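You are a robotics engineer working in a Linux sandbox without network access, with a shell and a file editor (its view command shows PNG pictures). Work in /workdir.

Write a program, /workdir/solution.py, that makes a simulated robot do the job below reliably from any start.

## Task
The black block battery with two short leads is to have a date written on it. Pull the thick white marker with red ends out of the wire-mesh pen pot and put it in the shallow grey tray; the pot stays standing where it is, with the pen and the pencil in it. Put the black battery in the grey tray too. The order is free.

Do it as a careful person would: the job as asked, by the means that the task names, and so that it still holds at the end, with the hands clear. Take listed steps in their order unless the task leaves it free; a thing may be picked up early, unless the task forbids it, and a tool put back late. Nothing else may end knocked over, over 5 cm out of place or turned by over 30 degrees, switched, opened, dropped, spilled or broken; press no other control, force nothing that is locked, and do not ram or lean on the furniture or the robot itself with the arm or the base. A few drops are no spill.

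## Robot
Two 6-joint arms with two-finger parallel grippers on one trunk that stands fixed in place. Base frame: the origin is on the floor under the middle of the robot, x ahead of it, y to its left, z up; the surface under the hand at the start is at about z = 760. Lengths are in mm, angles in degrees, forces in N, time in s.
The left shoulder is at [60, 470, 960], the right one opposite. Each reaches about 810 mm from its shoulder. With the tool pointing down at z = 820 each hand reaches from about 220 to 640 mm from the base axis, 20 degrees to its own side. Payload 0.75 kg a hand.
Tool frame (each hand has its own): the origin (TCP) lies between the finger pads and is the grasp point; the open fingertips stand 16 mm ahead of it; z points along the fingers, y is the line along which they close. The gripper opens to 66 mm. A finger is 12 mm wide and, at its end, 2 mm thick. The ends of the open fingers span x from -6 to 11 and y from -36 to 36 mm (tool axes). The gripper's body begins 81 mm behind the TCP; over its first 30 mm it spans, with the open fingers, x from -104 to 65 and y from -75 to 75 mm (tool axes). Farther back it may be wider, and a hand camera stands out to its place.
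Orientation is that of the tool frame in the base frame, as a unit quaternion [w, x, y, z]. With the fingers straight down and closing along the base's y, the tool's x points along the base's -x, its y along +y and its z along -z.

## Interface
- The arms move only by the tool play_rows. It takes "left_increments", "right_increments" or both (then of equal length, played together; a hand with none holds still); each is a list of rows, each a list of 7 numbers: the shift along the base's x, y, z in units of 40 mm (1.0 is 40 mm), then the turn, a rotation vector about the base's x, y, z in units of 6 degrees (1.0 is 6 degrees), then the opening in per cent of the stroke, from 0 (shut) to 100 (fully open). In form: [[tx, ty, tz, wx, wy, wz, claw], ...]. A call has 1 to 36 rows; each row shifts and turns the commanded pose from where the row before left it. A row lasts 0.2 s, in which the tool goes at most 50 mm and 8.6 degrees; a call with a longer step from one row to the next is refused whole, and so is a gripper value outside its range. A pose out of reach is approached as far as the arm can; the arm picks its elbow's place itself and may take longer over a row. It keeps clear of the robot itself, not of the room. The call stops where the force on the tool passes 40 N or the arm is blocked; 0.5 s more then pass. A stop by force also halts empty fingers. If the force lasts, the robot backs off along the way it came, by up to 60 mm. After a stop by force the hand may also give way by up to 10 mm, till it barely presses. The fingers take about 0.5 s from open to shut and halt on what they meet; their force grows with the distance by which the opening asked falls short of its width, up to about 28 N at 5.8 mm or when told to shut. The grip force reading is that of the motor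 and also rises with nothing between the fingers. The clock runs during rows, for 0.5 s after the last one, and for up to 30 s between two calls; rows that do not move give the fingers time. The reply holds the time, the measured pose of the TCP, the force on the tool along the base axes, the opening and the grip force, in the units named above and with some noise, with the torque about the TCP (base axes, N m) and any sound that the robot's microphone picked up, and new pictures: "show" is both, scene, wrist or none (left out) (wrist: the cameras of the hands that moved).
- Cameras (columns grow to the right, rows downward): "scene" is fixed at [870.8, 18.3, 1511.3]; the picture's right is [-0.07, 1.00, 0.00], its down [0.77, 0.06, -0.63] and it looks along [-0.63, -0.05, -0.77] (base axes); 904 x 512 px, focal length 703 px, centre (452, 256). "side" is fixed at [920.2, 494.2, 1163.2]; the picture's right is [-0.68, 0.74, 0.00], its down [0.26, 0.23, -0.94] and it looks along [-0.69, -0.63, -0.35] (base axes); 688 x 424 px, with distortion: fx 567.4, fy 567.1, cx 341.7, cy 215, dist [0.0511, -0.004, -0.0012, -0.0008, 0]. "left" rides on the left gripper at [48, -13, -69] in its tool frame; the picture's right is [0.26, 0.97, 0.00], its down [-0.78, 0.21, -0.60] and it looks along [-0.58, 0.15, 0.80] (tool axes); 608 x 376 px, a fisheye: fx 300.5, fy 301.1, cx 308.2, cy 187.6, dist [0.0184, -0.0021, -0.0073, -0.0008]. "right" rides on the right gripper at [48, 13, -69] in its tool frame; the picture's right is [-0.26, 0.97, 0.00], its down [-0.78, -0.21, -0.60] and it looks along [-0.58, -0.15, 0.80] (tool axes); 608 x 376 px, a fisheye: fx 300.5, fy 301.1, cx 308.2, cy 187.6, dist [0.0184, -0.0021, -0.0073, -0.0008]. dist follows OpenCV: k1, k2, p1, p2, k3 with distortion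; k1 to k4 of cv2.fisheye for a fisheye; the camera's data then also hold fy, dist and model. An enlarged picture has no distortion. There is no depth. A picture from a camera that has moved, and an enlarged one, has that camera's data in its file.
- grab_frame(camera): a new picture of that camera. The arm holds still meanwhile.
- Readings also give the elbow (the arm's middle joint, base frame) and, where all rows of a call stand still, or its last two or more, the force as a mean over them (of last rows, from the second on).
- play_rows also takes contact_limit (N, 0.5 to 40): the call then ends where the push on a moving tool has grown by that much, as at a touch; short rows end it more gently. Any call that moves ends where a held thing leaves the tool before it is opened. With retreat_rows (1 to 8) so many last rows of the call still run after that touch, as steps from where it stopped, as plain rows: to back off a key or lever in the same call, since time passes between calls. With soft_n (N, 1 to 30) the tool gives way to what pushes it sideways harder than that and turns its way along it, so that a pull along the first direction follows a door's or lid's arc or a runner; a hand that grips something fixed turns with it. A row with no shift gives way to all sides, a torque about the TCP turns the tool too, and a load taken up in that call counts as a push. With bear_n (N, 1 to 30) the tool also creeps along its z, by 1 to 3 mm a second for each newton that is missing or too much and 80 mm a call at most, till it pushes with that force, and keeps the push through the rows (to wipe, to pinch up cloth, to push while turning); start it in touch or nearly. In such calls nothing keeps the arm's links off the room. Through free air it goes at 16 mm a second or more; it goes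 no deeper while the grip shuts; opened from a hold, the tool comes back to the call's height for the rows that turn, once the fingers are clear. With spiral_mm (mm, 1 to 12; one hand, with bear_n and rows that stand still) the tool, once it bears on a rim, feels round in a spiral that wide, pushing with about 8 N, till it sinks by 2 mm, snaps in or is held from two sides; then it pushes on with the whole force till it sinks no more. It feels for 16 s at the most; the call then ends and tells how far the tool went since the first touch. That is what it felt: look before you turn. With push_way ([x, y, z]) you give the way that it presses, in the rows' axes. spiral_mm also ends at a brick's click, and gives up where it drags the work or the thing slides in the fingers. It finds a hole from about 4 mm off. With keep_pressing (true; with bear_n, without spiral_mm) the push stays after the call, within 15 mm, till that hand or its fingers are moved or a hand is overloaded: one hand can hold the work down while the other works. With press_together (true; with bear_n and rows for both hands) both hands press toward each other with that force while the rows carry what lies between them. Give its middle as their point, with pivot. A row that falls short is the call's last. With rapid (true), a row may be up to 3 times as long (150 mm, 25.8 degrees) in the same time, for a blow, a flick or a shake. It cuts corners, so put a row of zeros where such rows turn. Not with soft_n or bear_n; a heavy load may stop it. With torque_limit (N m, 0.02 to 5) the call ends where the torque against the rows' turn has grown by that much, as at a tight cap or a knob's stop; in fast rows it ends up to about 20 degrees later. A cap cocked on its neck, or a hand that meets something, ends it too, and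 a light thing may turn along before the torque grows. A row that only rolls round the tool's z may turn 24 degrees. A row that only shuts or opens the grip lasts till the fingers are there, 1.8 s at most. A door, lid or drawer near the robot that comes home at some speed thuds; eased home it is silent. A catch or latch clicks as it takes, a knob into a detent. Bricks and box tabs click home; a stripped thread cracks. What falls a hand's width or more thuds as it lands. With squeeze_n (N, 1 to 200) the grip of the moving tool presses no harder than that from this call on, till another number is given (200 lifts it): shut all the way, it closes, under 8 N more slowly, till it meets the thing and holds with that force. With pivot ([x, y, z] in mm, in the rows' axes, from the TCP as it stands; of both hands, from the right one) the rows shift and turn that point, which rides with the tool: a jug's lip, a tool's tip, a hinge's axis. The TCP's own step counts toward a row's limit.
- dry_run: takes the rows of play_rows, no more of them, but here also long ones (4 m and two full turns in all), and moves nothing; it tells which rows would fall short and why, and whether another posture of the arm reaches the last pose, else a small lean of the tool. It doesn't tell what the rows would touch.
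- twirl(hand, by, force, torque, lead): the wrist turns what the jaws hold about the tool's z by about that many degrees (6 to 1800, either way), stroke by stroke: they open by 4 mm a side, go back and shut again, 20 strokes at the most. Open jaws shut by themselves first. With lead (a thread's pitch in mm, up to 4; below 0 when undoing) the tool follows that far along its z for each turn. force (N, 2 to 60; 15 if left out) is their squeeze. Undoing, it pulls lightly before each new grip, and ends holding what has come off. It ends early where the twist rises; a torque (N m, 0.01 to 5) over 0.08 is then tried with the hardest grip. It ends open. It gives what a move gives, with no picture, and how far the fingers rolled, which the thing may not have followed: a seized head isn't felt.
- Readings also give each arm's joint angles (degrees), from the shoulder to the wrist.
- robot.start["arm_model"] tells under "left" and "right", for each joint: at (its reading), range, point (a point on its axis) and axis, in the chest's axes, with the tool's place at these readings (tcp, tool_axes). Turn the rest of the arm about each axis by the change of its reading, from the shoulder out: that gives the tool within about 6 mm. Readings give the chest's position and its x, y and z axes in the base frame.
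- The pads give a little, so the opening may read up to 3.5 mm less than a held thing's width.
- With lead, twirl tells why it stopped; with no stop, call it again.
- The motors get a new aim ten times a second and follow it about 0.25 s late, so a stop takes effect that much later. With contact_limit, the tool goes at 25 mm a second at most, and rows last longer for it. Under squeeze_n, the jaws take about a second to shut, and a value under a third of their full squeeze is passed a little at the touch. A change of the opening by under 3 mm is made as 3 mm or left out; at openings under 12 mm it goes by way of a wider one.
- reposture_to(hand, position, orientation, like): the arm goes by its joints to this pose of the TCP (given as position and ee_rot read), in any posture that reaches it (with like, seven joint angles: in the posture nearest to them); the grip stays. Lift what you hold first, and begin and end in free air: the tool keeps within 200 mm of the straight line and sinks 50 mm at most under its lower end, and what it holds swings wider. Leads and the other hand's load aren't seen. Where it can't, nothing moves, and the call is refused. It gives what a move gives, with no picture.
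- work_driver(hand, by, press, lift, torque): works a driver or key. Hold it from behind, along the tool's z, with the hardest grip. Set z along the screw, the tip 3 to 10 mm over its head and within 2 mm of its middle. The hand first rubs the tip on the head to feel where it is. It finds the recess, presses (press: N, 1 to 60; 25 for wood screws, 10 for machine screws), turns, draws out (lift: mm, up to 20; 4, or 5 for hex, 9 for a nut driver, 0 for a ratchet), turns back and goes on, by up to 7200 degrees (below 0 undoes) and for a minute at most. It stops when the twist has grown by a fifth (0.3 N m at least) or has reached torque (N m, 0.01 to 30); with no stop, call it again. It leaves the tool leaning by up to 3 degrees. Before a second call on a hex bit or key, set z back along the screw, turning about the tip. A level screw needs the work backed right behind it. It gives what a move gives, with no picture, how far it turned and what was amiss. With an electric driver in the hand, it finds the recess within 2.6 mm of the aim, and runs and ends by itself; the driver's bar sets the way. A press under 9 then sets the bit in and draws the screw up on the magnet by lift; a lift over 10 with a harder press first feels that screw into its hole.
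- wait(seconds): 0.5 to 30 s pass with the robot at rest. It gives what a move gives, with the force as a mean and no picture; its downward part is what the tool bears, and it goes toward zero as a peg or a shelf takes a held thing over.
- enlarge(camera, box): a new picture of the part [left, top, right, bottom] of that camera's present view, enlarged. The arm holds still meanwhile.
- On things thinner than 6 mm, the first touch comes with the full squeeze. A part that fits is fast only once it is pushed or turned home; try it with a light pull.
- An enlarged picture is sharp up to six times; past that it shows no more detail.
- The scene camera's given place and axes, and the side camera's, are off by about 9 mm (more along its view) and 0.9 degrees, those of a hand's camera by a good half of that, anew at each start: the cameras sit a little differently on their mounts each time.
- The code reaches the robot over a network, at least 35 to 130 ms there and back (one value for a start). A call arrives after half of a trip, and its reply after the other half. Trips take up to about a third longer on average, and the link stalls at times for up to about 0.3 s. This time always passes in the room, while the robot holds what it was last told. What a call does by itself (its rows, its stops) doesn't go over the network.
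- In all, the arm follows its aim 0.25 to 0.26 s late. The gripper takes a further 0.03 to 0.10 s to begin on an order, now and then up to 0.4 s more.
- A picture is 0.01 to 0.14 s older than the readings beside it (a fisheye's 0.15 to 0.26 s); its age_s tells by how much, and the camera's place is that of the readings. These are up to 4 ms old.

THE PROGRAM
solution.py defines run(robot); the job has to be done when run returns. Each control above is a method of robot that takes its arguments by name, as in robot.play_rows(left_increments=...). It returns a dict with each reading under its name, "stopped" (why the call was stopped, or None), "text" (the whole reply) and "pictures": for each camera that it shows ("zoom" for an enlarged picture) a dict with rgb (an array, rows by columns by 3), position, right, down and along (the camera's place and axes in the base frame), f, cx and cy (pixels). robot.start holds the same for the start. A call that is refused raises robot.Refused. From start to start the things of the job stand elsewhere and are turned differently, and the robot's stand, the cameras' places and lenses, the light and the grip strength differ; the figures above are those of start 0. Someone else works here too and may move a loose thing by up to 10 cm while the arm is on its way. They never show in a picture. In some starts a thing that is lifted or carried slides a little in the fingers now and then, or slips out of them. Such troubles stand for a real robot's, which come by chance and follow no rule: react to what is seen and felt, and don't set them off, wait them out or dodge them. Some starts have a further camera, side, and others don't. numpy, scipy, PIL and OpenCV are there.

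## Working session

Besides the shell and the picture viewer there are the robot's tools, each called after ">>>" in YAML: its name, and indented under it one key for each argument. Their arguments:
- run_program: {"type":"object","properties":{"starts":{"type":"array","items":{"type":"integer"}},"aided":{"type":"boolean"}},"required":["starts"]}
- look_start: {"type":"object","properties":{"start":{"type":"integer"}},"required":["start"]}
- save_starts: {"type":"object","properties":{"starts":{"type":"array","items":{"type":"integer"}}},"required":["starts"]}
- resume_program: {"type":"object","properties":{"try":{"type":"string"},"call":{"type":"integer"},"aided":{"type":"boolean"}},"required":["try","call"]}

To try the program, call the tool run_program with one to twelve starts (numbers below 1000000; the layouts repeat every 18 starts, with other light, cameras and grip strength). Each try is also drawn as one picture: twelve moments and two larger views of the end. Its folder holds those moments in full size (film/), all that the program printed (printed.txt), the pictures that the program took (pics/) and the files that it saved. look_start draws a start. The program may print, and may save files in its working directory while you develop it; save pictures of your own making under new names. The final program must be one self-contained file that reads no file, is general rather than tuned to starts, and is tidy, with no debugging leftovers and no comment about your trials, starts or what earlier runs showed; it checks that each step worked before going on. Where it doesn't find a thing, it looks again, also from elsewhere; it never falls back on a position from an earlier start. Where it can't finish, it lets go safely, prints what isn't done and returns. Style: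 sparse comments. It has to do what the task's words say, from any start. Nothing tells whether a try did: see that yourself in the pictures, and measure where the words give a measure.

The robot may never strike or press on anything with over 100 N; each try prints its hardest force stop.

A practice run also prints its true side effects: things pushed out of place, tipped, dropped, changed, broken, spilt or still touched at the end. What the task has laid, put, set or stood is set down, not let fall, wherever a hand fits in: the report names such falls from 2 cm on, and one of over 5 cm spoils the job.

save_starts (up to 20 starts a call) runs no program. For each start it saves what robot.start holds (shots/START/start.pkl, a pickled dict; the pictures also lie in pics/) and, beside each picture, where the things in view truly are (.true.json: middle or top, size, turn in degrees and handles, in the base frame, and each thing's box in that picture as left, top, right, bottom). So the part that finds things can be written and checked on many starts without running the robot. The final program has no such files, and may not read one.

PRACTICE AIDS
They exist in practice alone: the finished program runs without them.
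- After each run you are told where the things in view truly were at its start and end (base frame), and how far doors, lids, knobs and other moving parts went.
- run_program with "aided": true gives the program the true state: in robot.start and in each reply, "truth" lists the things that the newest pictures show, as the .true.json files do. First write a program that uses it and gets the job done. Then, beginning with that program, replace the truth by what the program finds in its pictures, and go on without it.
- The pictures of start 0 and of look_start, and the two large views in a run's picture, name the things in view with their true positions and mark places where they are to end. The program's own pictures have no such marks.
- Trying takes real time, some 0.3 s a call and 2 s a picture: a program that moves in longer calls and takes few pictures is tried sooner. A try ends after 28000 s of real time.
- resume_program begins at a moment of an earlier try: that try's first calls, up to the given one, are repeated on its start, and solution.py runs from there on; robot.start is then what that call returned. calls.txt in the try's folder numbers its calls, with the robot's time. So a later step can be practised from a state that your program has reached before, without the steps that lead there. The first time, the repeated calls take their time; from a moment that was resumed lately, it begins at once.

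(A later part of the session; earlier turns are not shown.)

```bash
cd /workdir && cat src/d_arm.py src/e_plan.py
```

```text
UPPER_ARM, FOREARM, HAND = 305.8, 300.1, 199.7
REACH = 585  # of the wrist; farther out, the joints' friction reads as a force that stops the arm
STROKE = 66.0
DOWN = np.diag([-1.0, 1.0, -1.0])
PAD = 2.5
FINGER = np.array([(PAD + side * x, y, z) for side in (-1, 1)
                   for x, y, z in ((4.9, 0.3, 16.8), (4.9, 2.1, 16.8), (15, 2.7, -15), (10.5, 18.2, -15))])
KNUCKLE = grid((-28, 32), (4, 32), (-45,))


class Setback(Exception):
    """A step did not work; the table has to be looked at again."""


def hand_boxes(opening):
    """The hand as boxes (lowest and highest corner) in the tool frame, mirrored in y."""
    y = opening / 2
    return np.array([((-5, y, 8), (10, y + 6, 16.5)), ((-10, y, -3), (15, y + 12, 8)), ((-16, y, -20), (21, y + 21, -3)),
                     ((-26, y, -70), (30, y + 30, -20)), ((-21, 0, -99), (21, 76, -70)), ((20, 0, -95), (66, 28, -62)),
                     ((-110, 0, -135), (-20, 28, -85)), ((-35, 0, -230), (33, 42, -88))], float)


def body_box(kind):
    return np.array([(-0.5, 0, -0.5), (0.5, 0.5, 0.5)])[None] * kind.size


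def clearance(poses, boxes, points):
    local = np.float32(apply(inv(poses), points))
    local[..., 1] = np.abs(local[..., 1])
    beyond = (np.maximum(np.maximum(low - local, local - high), 0) for low, high in np.float32(boxes))
    return np.sqrt(np.min([np.einsum("...i,...i", gap, gap).min(-1) for gap in beyond], 0))


def lowest(poses, boxes):
    corners = np.concatenate([grid((low[0], high[0]), (-high[1], high[1]), (low[2], high[2])) for low, high in boxes])
    return apply(poses, corners)[..., 2].min(-1)


def distance_to_line(points, start, end):
    span = (end - start)[..., None, :]
    offset = points - start[..., None, :]
    along = np.clip((offset * span).sum(-1) / ((span ** 2).sum(-1) + 1e-9), 0, 1)
    return norm(offset - along[..., None] * span, axis=-1)


def backed(poses, distance):
    return poses @ pose([0, 0, -distance])


def raised(poses, distance):
    return pose(distance * UP) @ poses


def turn_between(start, end):
    return Rotation.from_matrix(end[..., :3, :3] @ np.swapaxes(start[..., :3, :3], -1, -2)).as_rotvec(degrees=True)


def path(start, goal, shares, vias=(), spin=0):
    """Poses at these shares of the way, which swing the tool's z over and roll about it."""
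    corners = np.array([start[:3, 3], *vias, goal[:3, 3]])
    run = np.append(0, np.cumsum(norm(np.diff(corners, axis=0), axis=1) + 1e-6))
    centres = np.stack([np.interp(shares * run[-1], run, column) for column in corners.T], 1)
    change = start[:3, :3].T @ goal[:3, :3]
    hinge, swing = unit(np.cross(UP, change[:, 2])), np.degrees(np.arccos(np.clip(change[2, 2], -1, 1)))
    rest = turn(hinge, -swing) @ change
    roll = bearing_of(rest[:, 0]) + spin
    return pose(centres, start[:3, :3] @ turn(hinge, shares * swing) @ turn(UP, shares * roll))


class Arm:
    def __init__(self, robot, side):
        self.robot, self.side = robot, side
        self.shoulder = np.add(robot.start["chest position"], robot.start["arm_model"][side]["point"][1])
        self.opening, self.held, self.engaged, self.rise = STROKE, None, False, 0.0
        self.mount, self.mount_support, self.white = np.zeros(3), 0.0, None
        self.note(robot.start)

    def note(self, reply):
        w, x, y, z = reply[self.side + "_ee_rot"]
        self.pose = pose(reply[self.side + "_position"] + self.rise * UP, Rotation.from_quat([x, y, z, w]).as_matrix())
        self.width = reply[self.side + "_gripper_width"]
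        self.leaning = reply[self.side + "_force"][2] > 11
        self.stopped, self.pictures = reply["stopped"], reply.get("pictures")

    def correct_height(self, change):
        """The hand is truly this much higher than was thought."""
        change = np.clip(self.rise + change, -25, 25) - self.rise
        self.rise += change
        self.pose = raised(self.pose, change)
        return change

    def grounded(self, seen, height):
        """A thing's known height tells how far the hand truly is above its reading."""
        return seen.moved(self.correct_height(height - seen.centre[2]) * UP)

    def posture(self, poses):
        """The elbow, the wrist, the wrist's three angles and the slack (mm or degrees) to the nearest limit."""
        wrist = backed(poses, HAND)[..., :3, 3]
        span = wrist - self.shoulder
        reach = norm(span, axis=-1)
        rise, bearing = np.degrees(np.arcsin(span[..., 2] / reach)), bearing_of(span)
        cosine = (UPPER_ARM ** 2 + reach ** 2 - FOREARM ** 2) / (2 * UPPER_ARM * reach)
        upper = rise + np.degrees(np.arccos(cosine.clip(-1, 1)))
        elbow = self.shoulder + UPPER_ARM * (turn(UP, bearing) @ turn(LEFT, -upper))[..., 0]
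        fall = np.degrees(np.arccos(unit(wrist - elbow)[..., 2]))
        hand = np.swapaxes(turn(UP, bearing) @ turn(LEFT, fall), -1, -2) @ poses[..., :3, :3]
        twist, bend, roll = angles = np.degrees([np.arctan2(hand[..., 1, 2], hand[..., 0, 2]),
                                                 np.arccos(hand[..., 2, 2].clip(-1, 1)),
                                                 np.arctan2(hand[..., 2, 1], -hand[..., 2, 0])])
        slack = np.min([REACH - reach, reach - 200, 3 * (upper - 9), 2 * (bend - 12), 2 * (125 - bend),
                        150 - np.abs(twist), 172 - np.abs(roll), 130 - np.abs(bearing)], 0)
        return elbow, wrist, angles, slack

    def slack(self, poses):
        return self.posture(poses)[3]

    def gaps(self, poses, obstacles, opening, held=None):
        """The room that the hand, the forearm and a held thing have to each obstacle."""
        elbow, wrist = self.posture(poses)[:2]
        gaps = []
        for points in obstacles:
            gap = np.minimum(clearance(poses, hand_boxes(opening), points),
                             distance_to_line(points, elbow, wrist).min(-1) - 40)
            gaps.append(np.minimum(gap, clearance(poses @ held.pose, body_box(held.kind), points)) if held else gap)
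        return np.array(gaps)

    def bottom(self, poses):
        hand = lowest(poses, hand_boxes(max(self.opening, self.width)))
        return np.minimum(hand, lowest(poses @ self.held.pose, body_box(self.held.kind))) if self.held else hand

    def play(self, poses, rest=1, **options):
        """Go through the poses, by steps from where the hand is measured to be."""
        poses = np.concatenate([self.pose[None], poses, *[poses[-1:]] * rest])
        claw = np.full((len(poses) - 1, 1), 100 * self.opening / STROKE)
        rows = np.hstack([np.diff(poses[:, :3, 3], axis=0) / 40, turn_between(poses[:-1], poses[1:]) / 6, claw])
        for part in np.array_split(rows, -(-len(rows) // 36)):
            self.note(self.robot.play_rows(**{self.side + "_increments": part.tolist()}, **options))
            trace(self, poses[-1])  # DEBUG
            if self.stopped:
                break
        if self.held and self.width < self.held.kind.size[2] / 2:
            name, self.held = self.held.kind.name, None
            raise Setback(f"the {name} has slipped out of the fingers")

    def move(self, goal, step=20, vias=(), spin=0, **options):
        coarse = path(self.pose, goal, np.linspace(0, 1, 25), vias, spin)
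        length = norm(np.diff(coarse[:, :3, 3], axis=0), axis=1).sum()
        angle = norm(turn_between(coarse[:-1], coarse[1:]), axis=1).sum()
        times = np.linspace(0, 1, 2 + int(max(length / step, angle / 5.5)))[1:]
        self.play(path(self.pose, goal, times - np.sin(2 * np.pi * times) / 15, vias, spin), **options)

    def settle(self, goal, within=3.0, tries=3, **how):
        """Move, and make up for what the soft joints leave short."""
        for _ in range(tries):
            self.move(goal, **how)
            if self.stopped:
                raise Setback(f"the {self.side} arm was stopped on its way")
            there = norm(goal[:3, 3] - self.pose[:3, 3]) < within and norm(turn_between(goal, self.pose)) < within + 1
            if there or self.leaning:
                break
            how = {}
        if norm(goal[:3, 3] - self.pose[:3, 3]) > 35:
            raise Setback(f"the {self.side} arm did not get there")

    def travel(self, goal, obstacles, within=10.0):
        """Go by the shortest way that leaves room; a held thing is kept low."""
        a, b = self.pose[:3, 3], goal[:3, 3]
        ways = [[(a + b) / 2 + offset] for offset in grid(*[range(-160, 161, 80)] * 2, (0, 60))]
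        ways += [[[*a[:2], z], [*b[:2], z]] for z in max(a[2], b[2]) + np.array([0, 50, 100, 160, 230])]
        shares = np.linspace(0, 1, 28)
        cheapest, choice = np.inf, None
        for vias, spin in product(ways, (0, -360, 360)):
            poses = path(self.pose, goal, shares, vias, spin)
            _, _, angles, slack = self.posture(poses)
            if np.abs(np.diff(angles)).max() > 60 or slack.min() < min(0, slack[0], slack[-1]) - 2:
                continue
            cost = norm(np.diff(poses[:, :3, 3], axis=0), axis=1).sum() + bool(self.held) * 3 * (poses[:, 2, 3] - TABLE).mean()
            if cost < cheapest:
                gaps = self.gaps(poses, obstacles, max(self.opening, self.width), self.held)
                gaps = np.vstack([gaps, self.bottom(poses) - TABLE])
                wanted = np.minimum(35, np.minimum(gaps[:, :1] + 250 * shares, gaps[:, -1:] + 250 * (1 - shares)))
                cost += (np.maximum(wanted - gaps, 0).max(1) ** 2).sum()
                if cost < cheapest:
                    cheapest, choice = cost, {"vias": vias, "spin": spin}
        debug("travel", self.side, a.round(), b.round(), round(cheapest, 0), choice and (np.round(choice["vias"]).tolist(), choice["spin"]))  # DEBUG
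        if choice:
            self.settle(goal, within, step=28, **choice)
        else:
            self.reposture(goal)

    def reposture(self, goal):
        """Go by the joints, high over the table, where rows cannot turn the wrist round."""
        self.move(raised(self.pose, max(0, TABLE + 300 - self.pose[2, 3])))
        over = raised(goal, max(0, TABLE + 300 - goal[2, 3]))
        x, y, z, w = Rotation.from_matrix(over[:3, :3]).as_quat().tolist()
        self.note(self.robot.reposture_to(hand=self.side, position=over[:3, 3].tolist(), orientation=[w, x, y, z]))
        self.settle(goal, 10)

    def feel_down(self):
        """Creep down till the hand, or what it holds, touches; tell whether it does."""
        while self.bottom(self.pose) > TABLE - 35:
            before = self.pose[2, 3]
            self.play(self.pose[None], rest=14, bear_n=3, push_way=[0, 0, -1])
            if before - self.pose[2, 3] < 8:
                return True
        return False

    def set_down(self, goal):
        """Lower what is held till it touches; tell whether that was about where it should."""
        self.settle(raised(goal, 26), 5, 2, step=8)
        touched = self.feel_down()
        debug("above", round(self.pose[2, 3] - goal[2, 3], 1))  # DEBUG
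        return touched and self.pose[2, 3] - goal[2, 3] < 18

    def release(self, opening):
        """Ease off before opening, so that the fingertips drag nothing along."""
        self.held, self.engaged = None, False
        self.play(raised(self.pose, 14)[None])
        self.grip(min(opening, STROKE))
        self.move(raised(self.pose, 100), step=15)

    def grip(self, opening):
        self.opening = opening
        self.play(self.pose[None], rest=2)

    def fingers(self, shape, mount):
        """Both fingers in the base frame, as a camera sees them that sits this far off its given place."""
        return [apply(self.pose, (shape + [0, self.width / 2, 0]) * [1, side, 1] - mount) for side in (-1, 1)]

    def look(self):
        """A view of the hand camera, whose place on the hand is trued up by the fingers in it."""
        self.play(self.pose[None], rest=0, show="wrist")
        picture = self.pictures[self.side]
        view = View(picture, shift=self.rise * UP)
        if self.white is None or view.white.sum() > self.white.sum():
            self.white = view.white
        if self.mount_support < 0.55 and self.width > 40:
            for guess in [np.zeros(3), *grid((-6, 6), (-4, 4), (-6, 6))]:
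                change, support = fit(view, view.dark, lambda by: self.fingers(FINGER, guess + by), (6, 6, 6), 6, 0.15)
                if support.mean() > self.mount_support:
                    self.mount, self.mount_support = guess + change, support.mean()
            debug("mount", self.side, self.mount.round(1), round(self.mount_support, 2))  # DEBUG
        view = View(picture, self.white, self.pose[:3, :3] @ self.mount + self.rise * UP)
        for finger in self.fingers(FINGER, 0) + self.fingers(np.vstack([FINGER[FINGER[:, 2] < 0], KNUCKLE]), 0):
            view.free &= ~ndimage.binary_dilation(view.area(finger), iterations=4)
        return view


GRIP_OPENING = 48.0
SHELF = grid([150, 185], range(-600, 601, 20), [835])


@dataclass(frozen=True)
class Grip:
    """A tool pose on a thing, and the tool's axes that set the thing down level."""
    arm: Arm
    pose: np.ndarray
    level: np.ndarray
    cost: float

    def like(self, other):
        return self.arm is other.arm and norm(turn_between(self.pose, other.pose)) < 22


def surface(thing):
    """Points that stand for a thing as an obstacle; a pot's reach up round its pens."""
    length, width, height = np.array(thing.kind.size) / 2
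    if thing.kind is POT:
        rings = [(40, z) for z in (-45, -20, 5, 30, 49)] + [(42, 75), (42, 100), (44, 126), (22, 126)]
        return thing.centre + np.concatenate([radius * heading(np.arange(0, 360, 15)) + z * UP for radius, z in rings])
    if thing.kind is TRAY:
        top = grid(np.linspace(-length, length, 21), np.linspace(-width, width, 16), [height])
        return apply(thing.pose, top[(np.abs(top[:, :2]) > (length - 1, width - 1)).any(1)])
    return apply(thing.pose, grid(np.linspace(-length, length, int(length / 6) + 1), (-width, width), (-height, height)))


def obstacles(things, *but):
    return [SHELF] + [surface(thing) for kind, thing in things.items() if kind not in but]


def obstacles_round(thing, things):
    """Only a hand that takes the marker out of the pot may go in among the pens."""
    if not thing.upright:
        return obstacles(things, thing.kind, PEN, PENCIL)
    pot = surface(things[POT])
    return obstacles(things, MARKER, POT) + [pot[pot[:, 2] < POT_RIM + 1]]


def lack(values, wanted):
    return np.maximum(wanted - values, 0)


def tool_axes(closing, pitch):
    """The fingers close along these lines, and point down but for a pitch about them."""
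    pointing = (turn(closing, pitch) @ unit(closing * closing[:, 2:] - UP)[..., None])[..., 0]
    return np.stack([np.cross(closing, pointing), closing, pointing], -1)


def grips_from_above(thing):
    """Tool poses on a thing that lies on its side, their levelled axes and costs."""
    bearings = bearing_of(thing.axis) + np.array([-90, 90])
    skews = (0, -12, 12, -24, 24) if thing.kind is BATTERY else (0,)
    bearing, skew, roll, pitch, shift = grid(bearings, skews, (0, -8, 8, -16, 16), range(-40, 41, 8), (0, -8, 8)).T
    axes = tool_axes(unit(heading(bearing + skew) + np.tan(np.radians(roll))[:, None] * UP), pitch)
    poses = pose(thing.centre + shift[:, None] * thing.axis, axes) @ pose([-PAD, 0, -9])
    underside = thing.centre[2] - thing.kind.size[2] / 2
    poses[:, 2, 3] += underside + 2.5 - lowest(poses, hand_boxes(GRIP_OPENING)[:1])
    slope = np.degrees(np.arcsin(thing.axis[2]))
    cost = np.abs([skew, roll, pitch, shift]).T @ (0.9, 1.2, 0.3, 0.8) + lack(32 - np.abs(pitch), 0)
    return poses, turn(unit(np.cross(UP, thing.axis)), slope) @ axes, cost


def grips_from_beside(marker):
    """Tool poses across the top of a standing marker, the axes that lay it flat, foot first, and costs."""
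    spin, pitch, depth = grid(range(0, 360, 10), range(-80, 81, 6), (15, 19, 23)).T
    closing = turn(marker.axis, spin) @ marker.pose[:3, 1]
    axes = tool_axes(closing, pitch)
    slant = np.degrees(np.arccos(-axes[:, :, 2] @ marker.axis))
    poses = pose(marker.centre + (MARKER.size[0] / 2 - depth)[:, None] * marker.axis, axes) @ pose([-PAD, 0, -6])
    up = -unit(axes[:, :, 2] + np.cos(np.radians(slant))[:, None] * marker.axis)
    flat = np.stack([np.broadcast_to(marker.axis, up.shape), np.cross(up, marker.axis), up], 1)
    cost = 40 * np.abs(closing[:, 2]) + 0.3 * np.abs(slant - 66) + 1.5 * (23 - depth)
    usable = (slant > 50) & (slant < 85) & (np.abs(closing[:, 2]) < 0.45)
    return poses[usable], (turn(LEFT, -4) @ flat @ axes)[usable], cost[usable]


def grips(arm, thing, things):
    """The grips that the arm can take, the easiest first."""
    poses, levels, cost = grips_from_beside(thing) if thing.upright else grips_from_above(thing)
    lift = 140 if thing.upright else 50
    slack = np.min([arm.slack(stage) for stage in (poses, backed(poses, 110), raised(poses, lift))], 0)
    able = slack > 3
    if not able.any():
        return []
    poses, levels, cost = poses[able], levels[able], cost[able] + 0.8 * lack(slack[able], 25)
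    gaps = np.min([arm.gaps(backed(poses, back), obstacles_round(thing, things), GRIP_OPENING) for back in (0, 40, 80, 120)], 0)
    cost += (0.8 * lack(gaps, 28) + 3 * lack(gaps, 7) + 100 * (gaps < 1)).sum(0)
    return [Grip(arm, poses[i], levels[i], cost[i]) for i in np.argsort(cost)]


def squeezed(thing, tool):
    """The thing in the tool frame, once the pads have lined it up between them."""
    held = Thing(thing.kind, inv(tool) @ thing.pose)
    held = held.moved(0, unit(np.cross(LEFT, held.axis)) * np.degrees(np.arcsin(held.axis[1])))
    return held.moved(-held.centre[1] * LEFT)


def inside(tray, poses, kind):
    """How far the thing at these poses keeps within the tray's walls."""
    corners = apply(inv(tray.pose) @ poses, block(*kind.size))
    return (TRAY_FLOOR - np.abs(corners[..., :2])).min((-1, -2))


def release_opening(kind):
    return kind.size[1] + 14


def rest(arm, held, level, things, bare=None):
    """The cost and tool pose of the best way to set the held thing down.

    That is in the tray, or else at one of the bare places, where the other arm can take it.
    """
    tray, kind = things[TRAY], held.kind
    to_tray = bare is None
    if to_tray:
        places = apply(tray.pose, grid(range(-70, 71, 14), range(-48, 49, 12), [0]))
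    else:
        places = bare[apart(bare, arm.shoulder) < 700]
        places = places[np.argsort(apart(places, arm.shoulder * (1, -1, 1)))[:150]]
    turns = pose(axes=turn(UP, np.arange(0, 360, 7.5)) @ level)
    turns[:, :2, 3] = -(turns @ held.pose)[:, :2, 3]
    bottom = np.minimum(lowest(turns @ held.pose, body_box(kind)) + 4 * (kind is MARKER), lowest(turns, hand_boxes(kind.size[1])))
    turns[:, 2, 3] = (FLOOR if to_tray else TABLE) - bottom
    poses = (pose(places * (1, 1, 0))[:, None] @ turns).reshape(-1, 4, 4)
    slack = np.minimum(arm.slack(poses), arm.slack(raised(poses, 60)))
    cost = 0.8 * lack(slack, 25) + np.where(slack > 3, 0, np.inf)
    if to_tray:
        margin = inside(tray, poses @ held.pose, kind)
        cost += 1.2 * lack(margin, 26) + np.where(margin > 8, 0, np.inf)
        if kind is BATTERY:
            cost += 0.3 * lack(np.abs((inv(tray.pose) @ poses @ held.pose)[:, 1, 3]), 36)
    else:
        cost += 0.6 * lack(550, apart((poses @ held.pose)[:, :3, 3], arm.shoulder * (1, -1, 1)))
    around = obstacles(things, kind)
    found = np.inf, None
    for batch in np.array_split(np.argsort(cost), len(cost) // 100 + 1):
        if not len(batch) or cost[batch[0]] >= found[0]:
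            break
        gaps = arm.gaps(poses[batch], around, release_opening(kind), held)
        total = cost[batch] + (0.8 * lack(gaps, 24) + 3 * lack(gaps, 8) + 100 * (gaps < 1)).sum(0)
        if total.min() < found[0]:
            found = total.min(), poses[batch[total.argmin()]]
    return found


def bare_places(view):
    white = (view.level > 0.7) & ~((view.bluish > 0.08) & tray_grey(view))
    bare = share(from_above(view, white, TABLE), norm(STENCIL, axis=-1) < 50) > 0.97
    return PLAN[::4, ::4][bare[::4, ::4]]


def crowding(arm, poses, points, eyes):
    """How much the arm at these poses is in the way of work at the points, and of the cameras' sight of them."""
    elbow, wrist = arm.posture(poses)[:2]
    bracket = apply(poses, [[-85, 0, -110]])[:, 0]
    body = np.stack([(arm.shoulder + elbow) / 2, elbow, (elbow + wrist) / 2, wrist, bracket, poses[:, :3, 3]], 1)
    cost = 3 * lack(apart(body[:, :, None], points).min((1, 2)), 330)
    for weight, eye in zip((3, 1), eyes):
        cost += weight * np.mean([lack(distance_to_line(body, eye, point).min(1), 130) for point in points], 0)
    return cost


def parking(arm, points, eyes):
    bearings = np.sign(arm.shoulder[1]) * np.arange(-30.0, 91, 15)
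    spots = pose(arm.shoulder + 250 * heading(bearings) + 70 * UP, turn(UP, bearings) @ DOWN)
    poses = np.concatenate([arm.pose[None], spots])
    return poses[np.argmin(crowding(arm, poses, points, eyes) + 0.03 * norm(poses[:, :3, 3] - arm.pose[:3, 3], axis=1))]
```

```bash
cd /workdir && cat src/f_job.py; cat build.py; cat dev/dbg.py; ls dev
```

```text
ROUNDS = 12
HOVER = 110
CLOSE_UP = {"spread": (12, 12, 8, 3, 3, 10), "least_seen": 0.7}


def yaw_between(thing, seen):
    return 0.0 if thing.upright else (bearing_of(seen.axis) - bearing_of(thing.axis) + 90) % 180 - 90


def displacement(thing, seen):
    """The shift and the turn about the vertical that take a thing to where it is seen."""
    return pose(seen.centre, turn(UP, yaw_between(thing, seen))) @ pose(-thing.centre)


def plausible(thing):
    return thing is not None and thing.score > 0.6 * thing.kind.sure


def at_pot(thing, pot):
    ends = apply(thing.pose, [-20 * AHEAD, 20 * AHEAD]) * (1, 1, 0)
    return pot is not None and distance_to_line(pot.centre * (1, 1, 0), *ends).min() < 40


class Job:
    def __init__(self, robot):
        self.robot = robot
        self.arms = [Arm(robot, side) for side in ("left", "right")]
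        self.cameras = [name for name in ("scene", "side") if name in robot.start["pictures"]]
        self.eyes = [np.array(robot.start["pictures"][name]["position"], float) for name in self.cameras]
        self.things, self.laid, self.mistakes, self.failed_grips = {}, {}, [], []
        self.bare, self.attempt = np.zeros((0, 3)), None

    def other(self, arm):
        return self.arms[arm is self.arms[0]]

    def fixed_view(self, camera):
        return View(self.robot.grab_frame(camera=camera)["pictures"][camera])

    def enlarged(self, camera, view, point, radius):
        middle, half = view.project(point), radius * view.scale(point)
        box = np.clip([middle - half, middle + half], 0, view.size).round().astype(int)
        if camera is None or (box[1] - box[0]).min() < 16:
            return view
        return View(self.robot.enlarge(camera=camera, box=box.ravel().tolist())["pictures"]["zoom"], view.white)

    def views(self):
        """The fixed cameras; then these again with the arms aside; then the hand cameras over the table."""
        for again in (False, True):
            if again and not any([self.park(arm) for arm in self.arms]):
                break
            for camera in self.cameras:
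                view = self.fixed_view(camera)
                if camera == "scene":
                    self.bare = bare_places(view)
                yield camera, view
        middle = self.work_points().mean(0)
        for arm in sorted(self.arms, key=lambda arm: apart(arm.shoulder, middle)):
            self.park(self.other(arm))
            towards = bearing_of(middle - arm.shoulder)
            for bearing, radius in ((towards, 430), (towards + 30, 430), (towards - 30, 430), (towards, 300)):
                arm.opening = STROKE
                spot = arm.shoulder + radius * heading(bearing) + 50 * UP
                arm.travel(pose(spot, turn(UP, bearing) @ turn(LEFT, -20) @ DOWN), obstacles(self.things), 30)
                yield None, arm.look()

    def doubts(self, thing):
        """How often a hand has failed to find the thing about here."""
        return sum(other.kind is thing.kind and apart(other.centre, thing.centre) < 40 for other in self.mistakes)

    def checked(self, camera, view, guess):
        """A candidate, judged anew in an enlarged picture, or else by how sharply the hand camera shows it."""
        near = self.enlarged(camera, view, guess.centre, guess.kind.size[0] / 2 + 26)
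        if near is view:
            guess = guess.scored(min(1.0, view.scale(guess.centre)))
        elif guess.kind is BATTERY:
            guess = battery_at(near, guess.centre)
        else:
            guess = judged_marker(near, guess, spread=(6, 6, 4, 3, 3, 4))
        laid = self.laid.get(guess.kind)
        return guess.scored(1.3 if laid and apart(guess.centre, laid.centre) < 60 else 1)

    def sightings(self, camera, view, wanted):
        """The best candidate of each kind in one view."""
        pot, seen = best(find_pots(view)), []
        if plausible(pot) and wanted & {POT, MARKER}:
            near = self.enlarged(camera, view, pot.centre + 30 * UP, 105)
            pot = best([pot, judged_pot(near, pot, 8)])
            seen += [*pens_in_pot(near, pot), *filter(plausible, [marker_in_pot(near, pot)])]
        seen += filter(plausible, [pot, find_tray(view)])
        pot = pot if pot and pot.score > 0.45 else self.things.get(POT)
        for kind, find in ((BATTERY, find_batteries), (MARKER, find_lying_markers)):
            if kind not in wanted or any(thing.kind is kind and thing.score > kind.sure for thing in seen):
                continue
            guesses = [guess for guess in find(view, **({} if camera else CLOSE_UP)) if not at_pot(guess, pot)]
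            for guess in sorted(guesses, key=lambda guess: -guess.score)[:3]:
                if guess.score > 0.15 and plausible(guess := self.checked(camera, view, guess)):
                    seen.append(guess.scored(0.75 ** max(0, self.doubts(guess) - 1)))
                    if seen[-1].score > 0.85:
                        break
        debug("seen", camera, *map(show, seen))  # DEBUG
        return {thing.kind: thing for thing in sorted(seen, key=lambda thing: thing.score)}

    def survey(self):
        """Find everything afresh.

        Each camera is a little off, so later views are laid over the first, and what stands in the pot goes with the pot.
        """
        found, things, wanted = {}, {}, {TRAY, POT, BATTERY, MARKER, PEN, PENCIL}
        for camera, view in self.views():
            seen = self.sightings(camera, view, wanted)
            shifts = [found[kind].centre - seen[kind].centre for kind in (POT, TRAY) if kind in seen and kind not in wanted]
            shift = next((shift for shift in shifts if norm(shift) < 70), 0)
            for kind in wanted & seen.keys():
                thing = seen[kind].moved(-seen[POT].centre if seen[kind].upright else shift)
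                found[kind] = best(filter(None, [found.get(kind), thing]))
            things = {kind: thing.moved(found[POT].centre) if thing.upright else thing for kind, thing in found.items()}
            wanted -= {kind for kind, thing in found.items() if thing.score > kind.sure}
            self.things.update(things)
            if wanted <= {PEN, PENCIL}:
                break
        self.things = things

    def work_points(self):
        return np.array([thing.centre for thing in self.things.values() if not thing.upright] or grid([420], (-200, 0, 200), [TABLE]))

    def park(self, arm):
        goal = parking(arm, self.work_points(), self.eyes)
        if np.allclose(goal, arm.pose) or norm(goal[:3, 3] - arm.pose[:3, 3]) < 40:
            return False
        arm.travel(goal, obstacles(self.things), 30)
        return True

    def stowed(self, kind):
        thing, tray = self.things.get(kind), self.things.get(TRAY)
        return bool(thing and tray and inside(tray, thing.pose, kind) > -8)

    def rest(self, grip, held, to_tray):
        return rest(grip.arm, held, grip.level, self.things, None if to_tray else self.bare)

    def plan(self, thing, ready=None):
        """The easiest grip, and whether it takes the thing to the tray or only to where the other arm takes over."""
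        cheapest, choice = np.inf, None
        for arm in self.arms:
            def effort(grip):
                failures, changed = sum(map(grip.like, self.failed_grips)), ready is not None and not grip.like(ready)
                return grip.cost + 0.03 * norm(turn_between(arm.pose, grip.pose)) + 25 * max(0, failures - 1) + 50 * changed

            options = sorted(grips(arm, thing, self.things)[:600], key=effort)
            for to_tray in (True, False):
                for grip in options[:80 if to_tray else 20]:
                    cost = effort(grip) + (0 if to_tray else 45)
                    if cost < cheapest:
                        cost += self.rest(grip, squeezed(thing, grip.pose), to_tray)[0]
                        if cost < cheapest:
                            cheapest, choice = cost, (grip, to_tray)
        if not choice:
            raise Setback(f"the {thing.kind.name} is out of reach")
        debug("plan", choice[0].arm.side, "cost", round(choice[0].cost), round(cheapest), "tray" if choice[1] else "relay",  # DEBUG
              choice[0].pose[:3, 3].round(), "z", choice[0].pose[:3, 2].round(2), "y", choice[0].pose[:3, 1].round(2))  # DEBUG
        return choice

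    def shift_all(self, shift):
        self.things = {kind: thing.moved(shift * (1, 1, 0)) for kind, thing in self.things.items()}
        self.bare = self.bare + shift * (1, 1, 0)

    def seek(self, arm, thing):
        """Find the thing in the hand camera. Only there is its place known closely enough to grip it."""
        view = arm.look()
        if thing.kind is BATTERY:
            guesses = [levelled(guess) for guess in find_batteries(view, **CLOSE_UP)]
        else:
            guesses = find_plugs(view, thing) if thing.upright else find_lying_markers(view, **CLOSE_UP)
        debug("seek", *map(show, guesses))  # DEBUG
        # The cameras disagree, but a big difference more likely means that the thing has been moved.
        reach, yaw = (75, 90) if self.doubts(thing) else (40, 25)
        seen = best(guess.scored(1 - apart(guess.centre, thing.centre) / 400) for guess in guesses
                    if apart(guess.centre, thing.centre) < reach and abs(yaw_between(thing, guess)) <= yaw)
        if not seen or seen.score < 0.28:
            self.mistakes.append(thing)
            raise Setback(f"the {thing.kind.name} is not where it was seen")
        ground = FLOOR if seen.upright else TABLE
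        seen = arm.grounded(seen, seen.centre[2] + ground - lowest(seen.pose, body_box(seen.kind)))
        self.shift_all(seen.centre - thing.centre)
        self.things[thing.kind] = seen

    def track(self, arm, thing):
        """Find the thing again from close by, and tell how it lies off its expected pose."""
        view = arm.look()
        if thing.kind is BATTERY:
            seen = battery_about(view, thing, 12, **CLOSE_UP)
        elif thing.upright:
            seen = best([judged_plug(view, thing, 8), *find_plugs(view, thing)])
        else:
            seen = judged_marker(view, thing, 10, spread=(8, 8, 5, 2, 2, 4), least_seen=0.4)
        debug("track", show(seen), (seen.centre - thing.centre).round(1), turn_between(thing.pose, seen.pose).round(1))  # DEBUG
        if not plausible(seen) or norm(seen.centre - thing.centre) > 22:
            raise Setback(f"the {thing.kind.name} is not before the fingers")
        return displacement(thing, arm.grounded(seen, thing.centre[2]))

    def approach(self, kind):
        """Bring a hand before the thing, and choose the grip by what it sees there."""
        grip, to_tray = self.plan(self.things[kind])
        for _ in range(4):
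            self.attempt = aim = grip
            self.park(self.other(aim.arm))
            aim.arm.opening = STROKE
            aim.arm.travel(backed(aim.pose, HOVER) @ pose([15, 0, 0]), obstacles(self.things))
            self.seek(aim.arm, self.things[kind])
            grip, to_tray = self.plan(self.things[kind], aim)
            if grip.like(aim) and norm((grip.pose - aim.pose)[:3, 3]) < 45:
                return grip, to_tray
        raise Setback(f"the {kind.name} does not keep its place")

    def pick(self, kind, grip):
        arm, thing = grip.arm, self.things[kind]
        goal, leeway = (grip.pose, (5, 4.5, 4.5)) if thing.upright else (raised(grip.pose, 8), (6, 4.5, 9))
        arm.opening, arm.engaged = GRIP_OPENING, True
        arm.settle(backed(goal, 75), 8)
        arm.settle(backed(goal, 40), 4)
        for attempt in range(4):
            change = self.track(arm, thing)
            self.shift_all(apply(change, thing.centre[None])[0] - thing.centre)
            goal, thing = change @ goal, replace(thing, pose=change @ thing.pose)
            miss = (inv(arm.pose) @ goal)[:3, 3]
            debug("miss", miss.round(1))  # DEBUG
            if (np.abs(miss) < leeway).all() or arm.leaning or attempt == 3:
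                break
            arm.settle(goal, 3.5, step=8)
        if (np.abs(miss) > 2 * np.array(leeway)).any():
            raise Setback(f"the fingers did not get round the {kind.name}")
        if not thing.upright:
            arm.feel_down()
            debug("touch", round(arm.bottom(arm.pose) - TABLE, 1), "rise", round(arm.rise, 1))  # DEBUG
            arm.correct_height(TABLE - arm.bottom(arm.pose))
        arm.grip(0)
        debug("width", arm.width)  # DEBUG
        if not 0.65 < arm.width / kind.size[1] < 1.3:
            raise Setback(f"the fingers did not close on the {kind.name}")
        arm.held = squeezed(thing, arm.pose)
        if thing.upright:
            self.draw_out(arm, thing)
        else:
            arm.settle(raised(arm.pose, 45), 12)
        del self.things[kind]

    def draw_out(self, arm, marker):
        """Lift in short steps, so that the soft arm keeps its line and the cap passes clear of the rim."""
        way, start = unit(marker.axis + UP), arm.pose
        start = pose(4 * unit((self.things[POT].centre - marker.centre) * (1, 1, 0))) @ start
        for _ in range(10):
            risen = (arm.pose - start)[:3, 3] @ way
            if risen > POT_RIM - FLOOR + 22:
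                return
            arm.settle(pose((risen + 25) * way) @ start, 30, step=12)
        raise Setback("the marker does not come out of the pot")

    def tray_seen(self, arm):
        """Check the tray from the hand; where that fails, from the fixed cameras."""
        tray, view = self.things[TRAY], arm.look()
        view.free &= ~ndimage.binary_dilation(view.area(apply(arm.pose @ arm.held.pose, block(*arm.held.kind.size))), iterations=10)
        seen = best(judged_tray(view, tray, reach, spread=(12, 12, 5, 3, 3, 4), least_seen=0.25) for reach in (12, 30))
        debug("tray", show(seen), (seen.centre - tray.centre).round(1), turn_between(tray.pose, seen.pose).round(1))  # DEBUG
        if seen.score > 0.45 and apart(seen.centre, tray.centre) < 35:
            self.shift_all(arm.grounded(seen, tray.centre[2]).centre - tray.centre)
            self.things[TRAY] = self.things[TRAY].moved(0, turn_between(tray.pose, seen.pose) * UP)
            return True
        for camera in self.cameras:
            seen = find_tray(self.fixed_view(camera))
            debug("tray", camera, seen and show(seen))  # DEBUG
            if seen and seen.score > 0.4:
                if apart(seen.centre, tray.centre) < 35:
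                    return True
                self.things[TRAY] = seen
                break
        return False

    def lay(self, grip, to_tray):
        arm, kind, tray = grip.arm, grip.arm.held.kind, self.things[TRAY]
        goal = self.rest(grip, arm.held, to_tray)[1]
        if goal is None:
            raise Setback(f"there is no room for the {kind.name}")
        arm.travel(raised(goal, 50), obstacles(self.things))
        if to_tray and not self.tray_seen(arm):
            raise Setback("the tray is not where it was seen")
        goal = self.things[TRAY].pose @ inv(tray.pose) @ goal
        debug("goal", goal[:3, 3].round(), (goal @ arm.held.pose)[:3, 3].round(), "z", goal[:3, 2].round(2), arm.slack(goal).round())  # DEBUG
        arm.settle(raised(goal, 42), 6)
        if not arm.set_down(goal):
            arm.move(raised(goal, 60))
            raise Setback(f"the {kind.name} did not come to rest where it should")
        self.things[kind] = self.laid[kind] = Thing(kind, arm.pose @ arm.held.pose)
        arm.release(release_opening(kind))

    def place(self, grip, to_tray):
        """Where the tray fails again and again, the thing goes on the table, to be taken anew."""
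        for attempt in range(5):
            try:
                return self.lay(grip, to_tray and attempt < 3)
            except Setback as setback:
                if not grip.arm.held or attempt == 4:
                    raise
                print(f"Trying again: {setback}")

    def retire(self, arm):
        """Set down whatever is held, draw the open hand back and take the arm aside."""
        with suppress(Setback, self.robot.Refused):
            if arm.held:
                arm.feel_down()
        with suppress(Setback, self.robot.Refused):
            if arm.engaged:
                arm.release(max(arm.opening, arm.width + 16))
            self.park(arm)

    def work(self):
        setbacks = {BATTERY: 0, MARKER: 0}
        for _ in range(ROUNDS):
            kind = self.attempt = None
            for arm in self.arms:
                self.retire(arm)
            try:
                self.survey()
                undone = [kind for kind in setbacks if kind in self.things and not self.stowed(kind)]
                if not undone or not {TRAY, POT} <= self.things.keys():
                    return
                kind = min(undone, key=lambda kind: setbacks[kind] // 3)
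                grip, to_tray = self.approach(kind)
                self.pick(kind, grip)
                self.place(grip, to_tray)
            except (Setback, self.robot.Refused) as setback:
                print(f"Trying again: {setback}")
                if kind:
                    setbacks[kind] += 1
                if self.attempt:
                    self.failed_grips.append(self.attempt)


def run(robot):
    robot = watched(robot)  # DEBUG
    job = Job(robot)
    job.work()
    for arm in job.arms:
        job.retire(arm)
    undone = [kind.name for kind in (BATTERY, MARKER) if not job.stowed(kind)]
    print(f"Not done: the tray does not hold the {' or the '.join(undone)}." if undone else "Both lie in the tray.")
import glob,sys
s=''.join(open(f).read() for f in sorted(glob.glob('/workdir/src/*.py')))
if 'final' in sys.argv: s=''.join(l for l in s.splitlines(True) if not l.rstrip().endswith('# DEBUG'))
else: s+=open('/workdir/dev/dbg.py').read()+f'\n_MODE = {sys.argv[-1]!r}\n'
open('/workdir/solution.py','w').write(s)


# ---- practice only
import pickle as _pickle, time as _time
_LOG = []
_STATE = {}
np.set_printoptions(suppress=True, linewidth=200)


_print = print


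def _note(*a):
    with open("trace.txt", "a") as f:
        _print(*a, file=f)


def print(*a):
    _print(f"[{len(_LOG)}]", *a)
    _note(f"[{len(_LOG)}] !!", *a)


def debug(*a):
    _note(f"[{len(_LOG)}]", *a)


def show(t):
    yaw = np.degrees(np.arctan2(t.axis[1], t.axis[0]))
    return f"{t.kind.name}({t.centre[0]:.0f},{t.centre[1]:.0f},{t.centre[2]:.0f} yaw{yaw:.0f} el{np.degrees(np.arcsin(np.clip(t.axis[2], -1, 1))):.0f} s{t.score:.2f})"


def trace(arm, goal):
    r = _STATE.get("last")
    if r and not r.get("pictures"):
        _note(f"   [{len(_LOG)}] t{r['time']} {arm.side} at", arm.pose[:3, 3].round(1), "err", (arm.pose - goal)[:3, 3].round(1), turn_between(goal, arm.pose).round(1),
              "F", r[arm.side + "_force"], "w", arm.width, "sl", arm.slack(arm.pose).round(), (arm.stopped or "").replace("the force on the tool changed by as much as was asked; the commanded pose now", "TOUCH")[:60], *[l for l in r["text"].splitlines() if "sound" in l or "hear" in l])


class watched:
    def __init__(self, robot):
        self._robot, self.start, self.Refused = robot, robot.start, robot.Refused
        self._known = {}
        self._keep("start", {}, robot.start)

    def _keep(self, name, args, r):
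        slim = {k: v for k, v in r.items() if k != "pictures"}
        slim["pictures"] = {c: {k: v for k, v in p.items() if k != "rgb"} for c, p in r.get("pictures", {}).items()}
        with open("log.pkl", "ab") as f:
            _pickle.dump((name, args, slim), f)
        _STATE["last"] = r
        if "left_gripper_width" in r:
            _STATE["read"] = r
        _STATE.setdefault("seed", int(r["pictures"]["scene"]["position"][0] * 10) if name == "start" else 0)
        truth = r.get("truth") or []
        for t in truth.get("things", []) if isinstance(truth, dict) else truth:
            if t["name"] in ("torch battery", "marker pen", "pen pot", "parts tray") and "centre" in t:
                c = np.array(t["centre"])
                if norm(c - self._known.get(t["name"], 0)) > 2:
                    self._known[t["name"]] = c
                    _note(f"      TRUE {t['name']}", c, "yaw", t.get("yaw"), "tilt", t.get("tilt"))

    def __getattr__(self, name):
        def call(**args):
            if _MODE == "slip" and name == "play_rows":
                args = _inject(args)
            r = getattr(self._robot, name)(**args)
            _LOG.append(name)
            self._keep(name, args, r)
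            return r
        return call


def _inject(args):
    key = [k for k in args if k.endswith("increments")][0]
    side, rows, last = key.split("_")[0], args[key], _STATE["read"]
    if _STATE.get("slipped") or not (rows[0][6] == 0 and 12 < last[side + "_gripper_width"] < 18):
        return args
    _STATE["n"] = _STATE.get("n", 0) + 1
    mode = _STATE["seed"] % 4
    z = last[side + "_position"][2]
    _STATE.setdefault("z0", z)
    if (mode == 0 and z > _STATE["z0"] + 15) or (mode == 1 and z > _STATE["z0"] + 55) or (mode >= 2 and len(rows) > 9):
        cut = 1 if mode < 2 else len(rows) * mode // 5
        _STATE["slipped"] = True
        _note("INJECT", mode, z)
        return {key: rows[:cut] + [[0] * 6 + [45]] * 3 + [[0] * 7] * 4}
    return args
_all.py
dbg.py
e1.pkl
e1.py
e5.py
e6.py
e7.py
e7_0.pkl
e7_1.pkl
e8.py
e9.py
e_.py
ed.py
f1.py
f2.py
fc
hc
k1.py
lib.py
m1.py
m2.py
m3.py
mf.py
mk.py
mz.py
p1.py
p2.py
pl.py
pots.pkl
probe_lib.py
prof.py
rl.py
s1.py
sh.py
sm.sh
t1.py
t2.py
t3.py
t4.py
t5.py
t6.py
t7.py
tp.py
tq.py
tr.py
v0.py
```

```bash
cd /workdir && cat dev/ed.py dev/rl.py dev/lib.py dev/e1.py dev/mk.py dev/sm.sh dev/sh.py dev/tq.py; ls runs | tail -30; df -h . | tail -1
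```

```text
def sub(f,a,b):
    f='/workdir/src/'+{'a':'a_view','b':'b_fit','c':'c_find','d':'d_arm','e':'e_plan','f':'f_job'}[f]+'.py'
    s=open(f).read(); assert s.count(a)==1,(f,a,s.count(a)); open(f,'w').write(s.replace(a,b))
from lib import *
import json,glob
def runlog(d):
    L=[];f=open(f'/workdir/runs/{d}/log.pkl','rb')
    while True:
        try: L.append(pickle.load(f))
        except EOFError: return L
def pic(d,L,k,c=None):
    P=L[k][2]['pictures'];c=c or list(P)[0];p=dict(P[c]);n=sum(c in l[2]['pictures'] for l in L[:k]);p['rgb']=cv2.imread(sorted(glob.glob(f'/workdir/runs/{d}/pics/*_{c}.png'))[n])[...,::-1].copy();return p
def overlay(v,things,w=600):
    im=np.uint8(255*np.clip(v.picture['rgb']/v.white.mean()*.8,0,1)**.8)[...,::-1].copy();im[~v.free]//=2;im[~v.free,0]+=60
    k=w/im.shape[1];im=cv2.resize(im,None,fx=k,fy=k,interpolation=cv2.INTER_AREA)
    for t,col in zip(things,[(0,255,0),(0,0,255),(255,0,0),(0,255,255)]*5):
      for part in t.kind.parts:
        c=apply(t.pose,part);m,_=outline(v,c,50)
        for p in (v.project(m@c)+.5)*k-.5:
            if np.abs(p).max()<1e4: cv2.circle(im,(int(round(p[0])),int(round(p[1]))),1,col,-1)
    return im
import re
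class FakeRobot:
    Refused=RuntimeError
    def __init__(s,d):
        s.d=d;s.L=runlog(d);s.start=s.reply(0)
    def reply(s,k):
        r=dict(s.L[k][2]);r['pictures']={c:pic(s.d,s.L,k,c) for c in r['pictures']};return r
    def play_rows(s,**a): return s.reply(s.k)
def looks(d,side=None):
    """replays the hand pictures of a run: yields call, arm, view"""
    R=FakeRobot(d);arms={s:Arm(R,s) for s in('left','right')};S.trace=lambda *a:0;dbg=S.debug
    for k,l in enumerate(R.L):
        if l[0]=='play_rows' and l[2]['pictures']:
            c=list(l[2]['pictures'])[0]
            if side and c!=side: continue
            R.k=k;S.debug=lambda *a:0;v=arms[c].look();S.debug=dbg;yield k,arms[c],v
def true_at(L,k,name):
    out=None
    for l in L[:k+1]:
        t=l[2].get('truth') or []
        for x in (t.get('things',[]) if isinstance(t,dict) else t):
            if x['name']==name and 'centre' in x: out=x
    return out
def cache(pat='*'):
    for f in sorted(glob.glob(f'/workdir/dev/hc/{pat}.pkl')):
        for e in pickle.load(open(f,'rb')):
            v=View(e['picture'],e['white'],e['shift']);v.free=np.unpackbits(e['free'])[:v.free.size].reshape(v.free.shape)>0
            yield e,v
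import sys,glob,types,pickle,os
os.chdir('/workdir');sys.path.insert(0,'/workdir')
_src=''.join(open(f).read() for f in sorted(glob.glob('/workdir/src/*.py')))
_src+=open('/workdir/dev/dbg.py').read()
if not os.path.exists('/workdir/dev/_all.py') or open('/workdir/dev/_all.py').read()!=_src: open('/workdir/dev/_all.py','w').write(_src)
from dev._all import *
import dev._all as S
from builtins import print
S.debug=print
from dev.v0 import grid as grid_
from dev.v0 import load,truth,STARTS,lay
def draw(v,corners,col=(0,255,0),im=None,k=1):
    if im is None: im=cv2.resize((255*(v.picture['rgb'][...,::-1]/255)**.75).astype(np.uint8),None,fx=k,fy=k,interpolation=cv2.INTER_CUBIC)
    m,_=outline(v,corners,120)
    for p in (v.project(m@corners)+.5)*k-.5:
        if np.all(np.abs(p)<1e4): cv2.circle(im,(int(round(p[0])),int(round(p[1]))),1,col,-1)
    return im
from lib import *
import time
from multiprocessing import Pool
cv2.setNumThreads(1)
def tbat(T):
    t=T['torch battery'];return np.array(t['centre'])+turn(UP,t['yaw'])@[-8,-5,0]
def inpot(v):
    p=best(find_pots(v))
    return [marker_in_pot(v,p)] if p and p.score>.5 else []
NAMES=['tray','pot','bat','mark','lying']
def job(i):
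    s=load(i);T=lay(i);out=[]
    for c in ['scene','side']:
        v=View(s['pictures'][c])
        for n,f,tc,ty in [('tray',lambda v:list(filter(None,[find_tray(v)])),T['parts tray']['centre'],T['parts tray']['yaw']),('pot',find_pots,T['pen pot']['centre'],None),('bat',find_batteries,tbat(T),T['torch battery']['yaw']),('mark',inpot,T['marker pen']['centre'],None),('lying',find_lying_markers,np.zeros(3),None)]:
            if len(sys.argv)>1 and n not in sys.argv[1:]: continue
            t0=time.time();r=f(v);dt=time.time()-t0
            lim=45 if c=='scene' else 70
            good=[x for x in r if np.linalg.norm((x.centre-tc)[:2])<lim];bad=[x for x in r if not any(x is g for g in good)]
            g=best(good);b=best(bad)
            ye=0 if g is None or ty is None else (np.degrees(np.arctan2(g.axis[1],g.axis[0]))-ty+90)%180-90
            if n=='mark' and g: ye=np.degrees(np.arccos(min(1,g.axis[2])))
            out.append((i,c,n,g.score if g else 0,b.score if b else 0,(g.centre-tc)[:2] if g else np.full(2,np.nan),ye,b.centre.round() if b else None,dt,g and g.pose,b and b.pose))
    return out
if __name__=='__main__':
    R=sum(Pool(2).map(job,STARTS),[]);pickle.dump(R,open('dev/e1.pkl','wb'))
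    for n in NAMES:
        for c in ['scene','side']:
            r=[x for x in R if x[1]==c and x[2]==n]
            if not r: continue
            P=lambda a,q=[0,2,10,50,90,98,100]:np.nanpercentile(a,q).round(2)
            print(n,c,'good',P([x[3] for x in r]),'bad',P([x[4] for x in r],[50,90,98,100]),'err',P([np.linalg.norm(x[5]) for x in r],[50,90,100]),'yaw',P([abs(x[6]) for x in r],[50,90,100]),'t',P([x[8] for x in r],[50,100]))
            print('   ',[(x[0],round(float(x[3]),2),round(float(x[4]),2),round(x[6])) for x in r if ((x[3]<x[4]+.15 or x[3]<.35 or abs(x[6])>8) if n!='lying' else x[4]>.5)][:25])
from rl import *
os.makedirs('dev/hc',exist_ok=True)
for d in sorted(os.listdir('runs')):
    if d<'010' or d[:3]=='012' or os.path.exists(f'dev/hc/{d}.pkl') or not os.path.exists(f'runs/{d}/log.pkl'): continue
    L=runlog(d);out=[]
    tr=open(f'runs/{d}/trace.txt').read() if os.path.exists(f'runs/{d}/trace.txt') else open(f'runs/{d}/printed.txt').read()
    try:
      for k,arm,v in looks(d):
        m=re.search(rf'\[{k}\] (seek|track|tray|seen)( \w+)?',tr)
        T={n:true_at(L,k,n) for n in ('torch battery','marker pen','pen pot','parts tray')}
        out.append(dict(d=d,k=k,what=m and m[0].split(' ',1)[1],picture=v.picture,white=v.white,shift=v.eye-v.picture['position'],free=np.packbits(v.free),T=T,width=arm.width,pose=arm.pose))
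    except Exception as e: print(d,repr(e))
    pickle.dump(out,open(f'dev/hc/{d}.pkl','wb'));print(d,len(out),flush=True)
#!/bin/bash
# summary of a batch
for d in /workdir/runs/$1_start*; do echo "== $(basename $d)"; grep "!!\|touch\|above\|width\|plan " $d/trace.txt | sed -E 's/ z \[.*//; s/ +/ /g' | tr '\n' ';' | cut -c1-${2:-900}; echo; done
from rl import *
d=sys.argv[1];L=runlog(d);ims=[]
for k in map(int,sys.argv[3:]):
    p=pic(d,L,k);im=p['rgb'][...,::-1];s=min(376/im.shape[0],608/im.shape[1]);im=cv2.resize(im,None,fx=s,fy=s,interpolation=cv2.INTER_AREA);o=np.zeros((376,608,3),np.uint8);o[:im.shape[0],:im.shape[1]]=im[:376,:608];o=np.uint8(255*(o/255)**.8);cv2.putText(o,str(k),(5,20),0,.7,(0,255,0),2);ims.append(o)
n=int(sys.argv[2])
while len(ims)%n: ims.append(ims[0]*0)
cv2.imwrite('v/sh.png',np.vstack([np.hstack(ims[i:i+n]) for i in range(0,len(ims),n)]))
import sys,re,subprocess
o=subprocess.run(['python','/workdir/dev/tr.py',*sys.argv[1:4]],capture_output=True,text=True).stdout
for l in o.splitlines():
    if ' mount ' in l: continue
    if ' seen ' in l: l=' '.join([re.match(r'\[\d+\] seen \w+',l)[0]]+[x for x in re.findall(r'\w+\([^)]*\)',l) if re.match(sys.argv[4] if len(sys.argv)>4 else 'marker',x)])
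    print(re.sub(r' +',' ',l)[:170])
015_start69
015_start76
015_start87
015_start95
016_start16
016_start200
016_start201
016_start202
016_start203
016_start204
016_start205
016_start206
016_start207
016_start208
017_start203
017_start205
017_start206
017_start207
017_start209
017_start210
017_start211
017_start212
018_start212
018_start213
018_start214
018_start215
018_start216
018_start217
018_start218
018_start219
/dev/vda        252G  4.3G   77G   6% /
```

```bash
cd /workdir/dev && OMP_NUM_THREADS=1 timeout 570 python mk.py; OMP_NUM_THREADS=1 python sh.py 018_start216 3 97 104 112 149 153 155
```

```text
017_start203 8
017_start205 11
017_start206 14
017_start207 8
017_start209 12
017_start210 15
017_start211 8
017_start212 14
018_start212 19
018_start213 13
018_start214 15
018_start215 11
018_start216 56
018_start217 19
018_start218 59
018_start219 15
```

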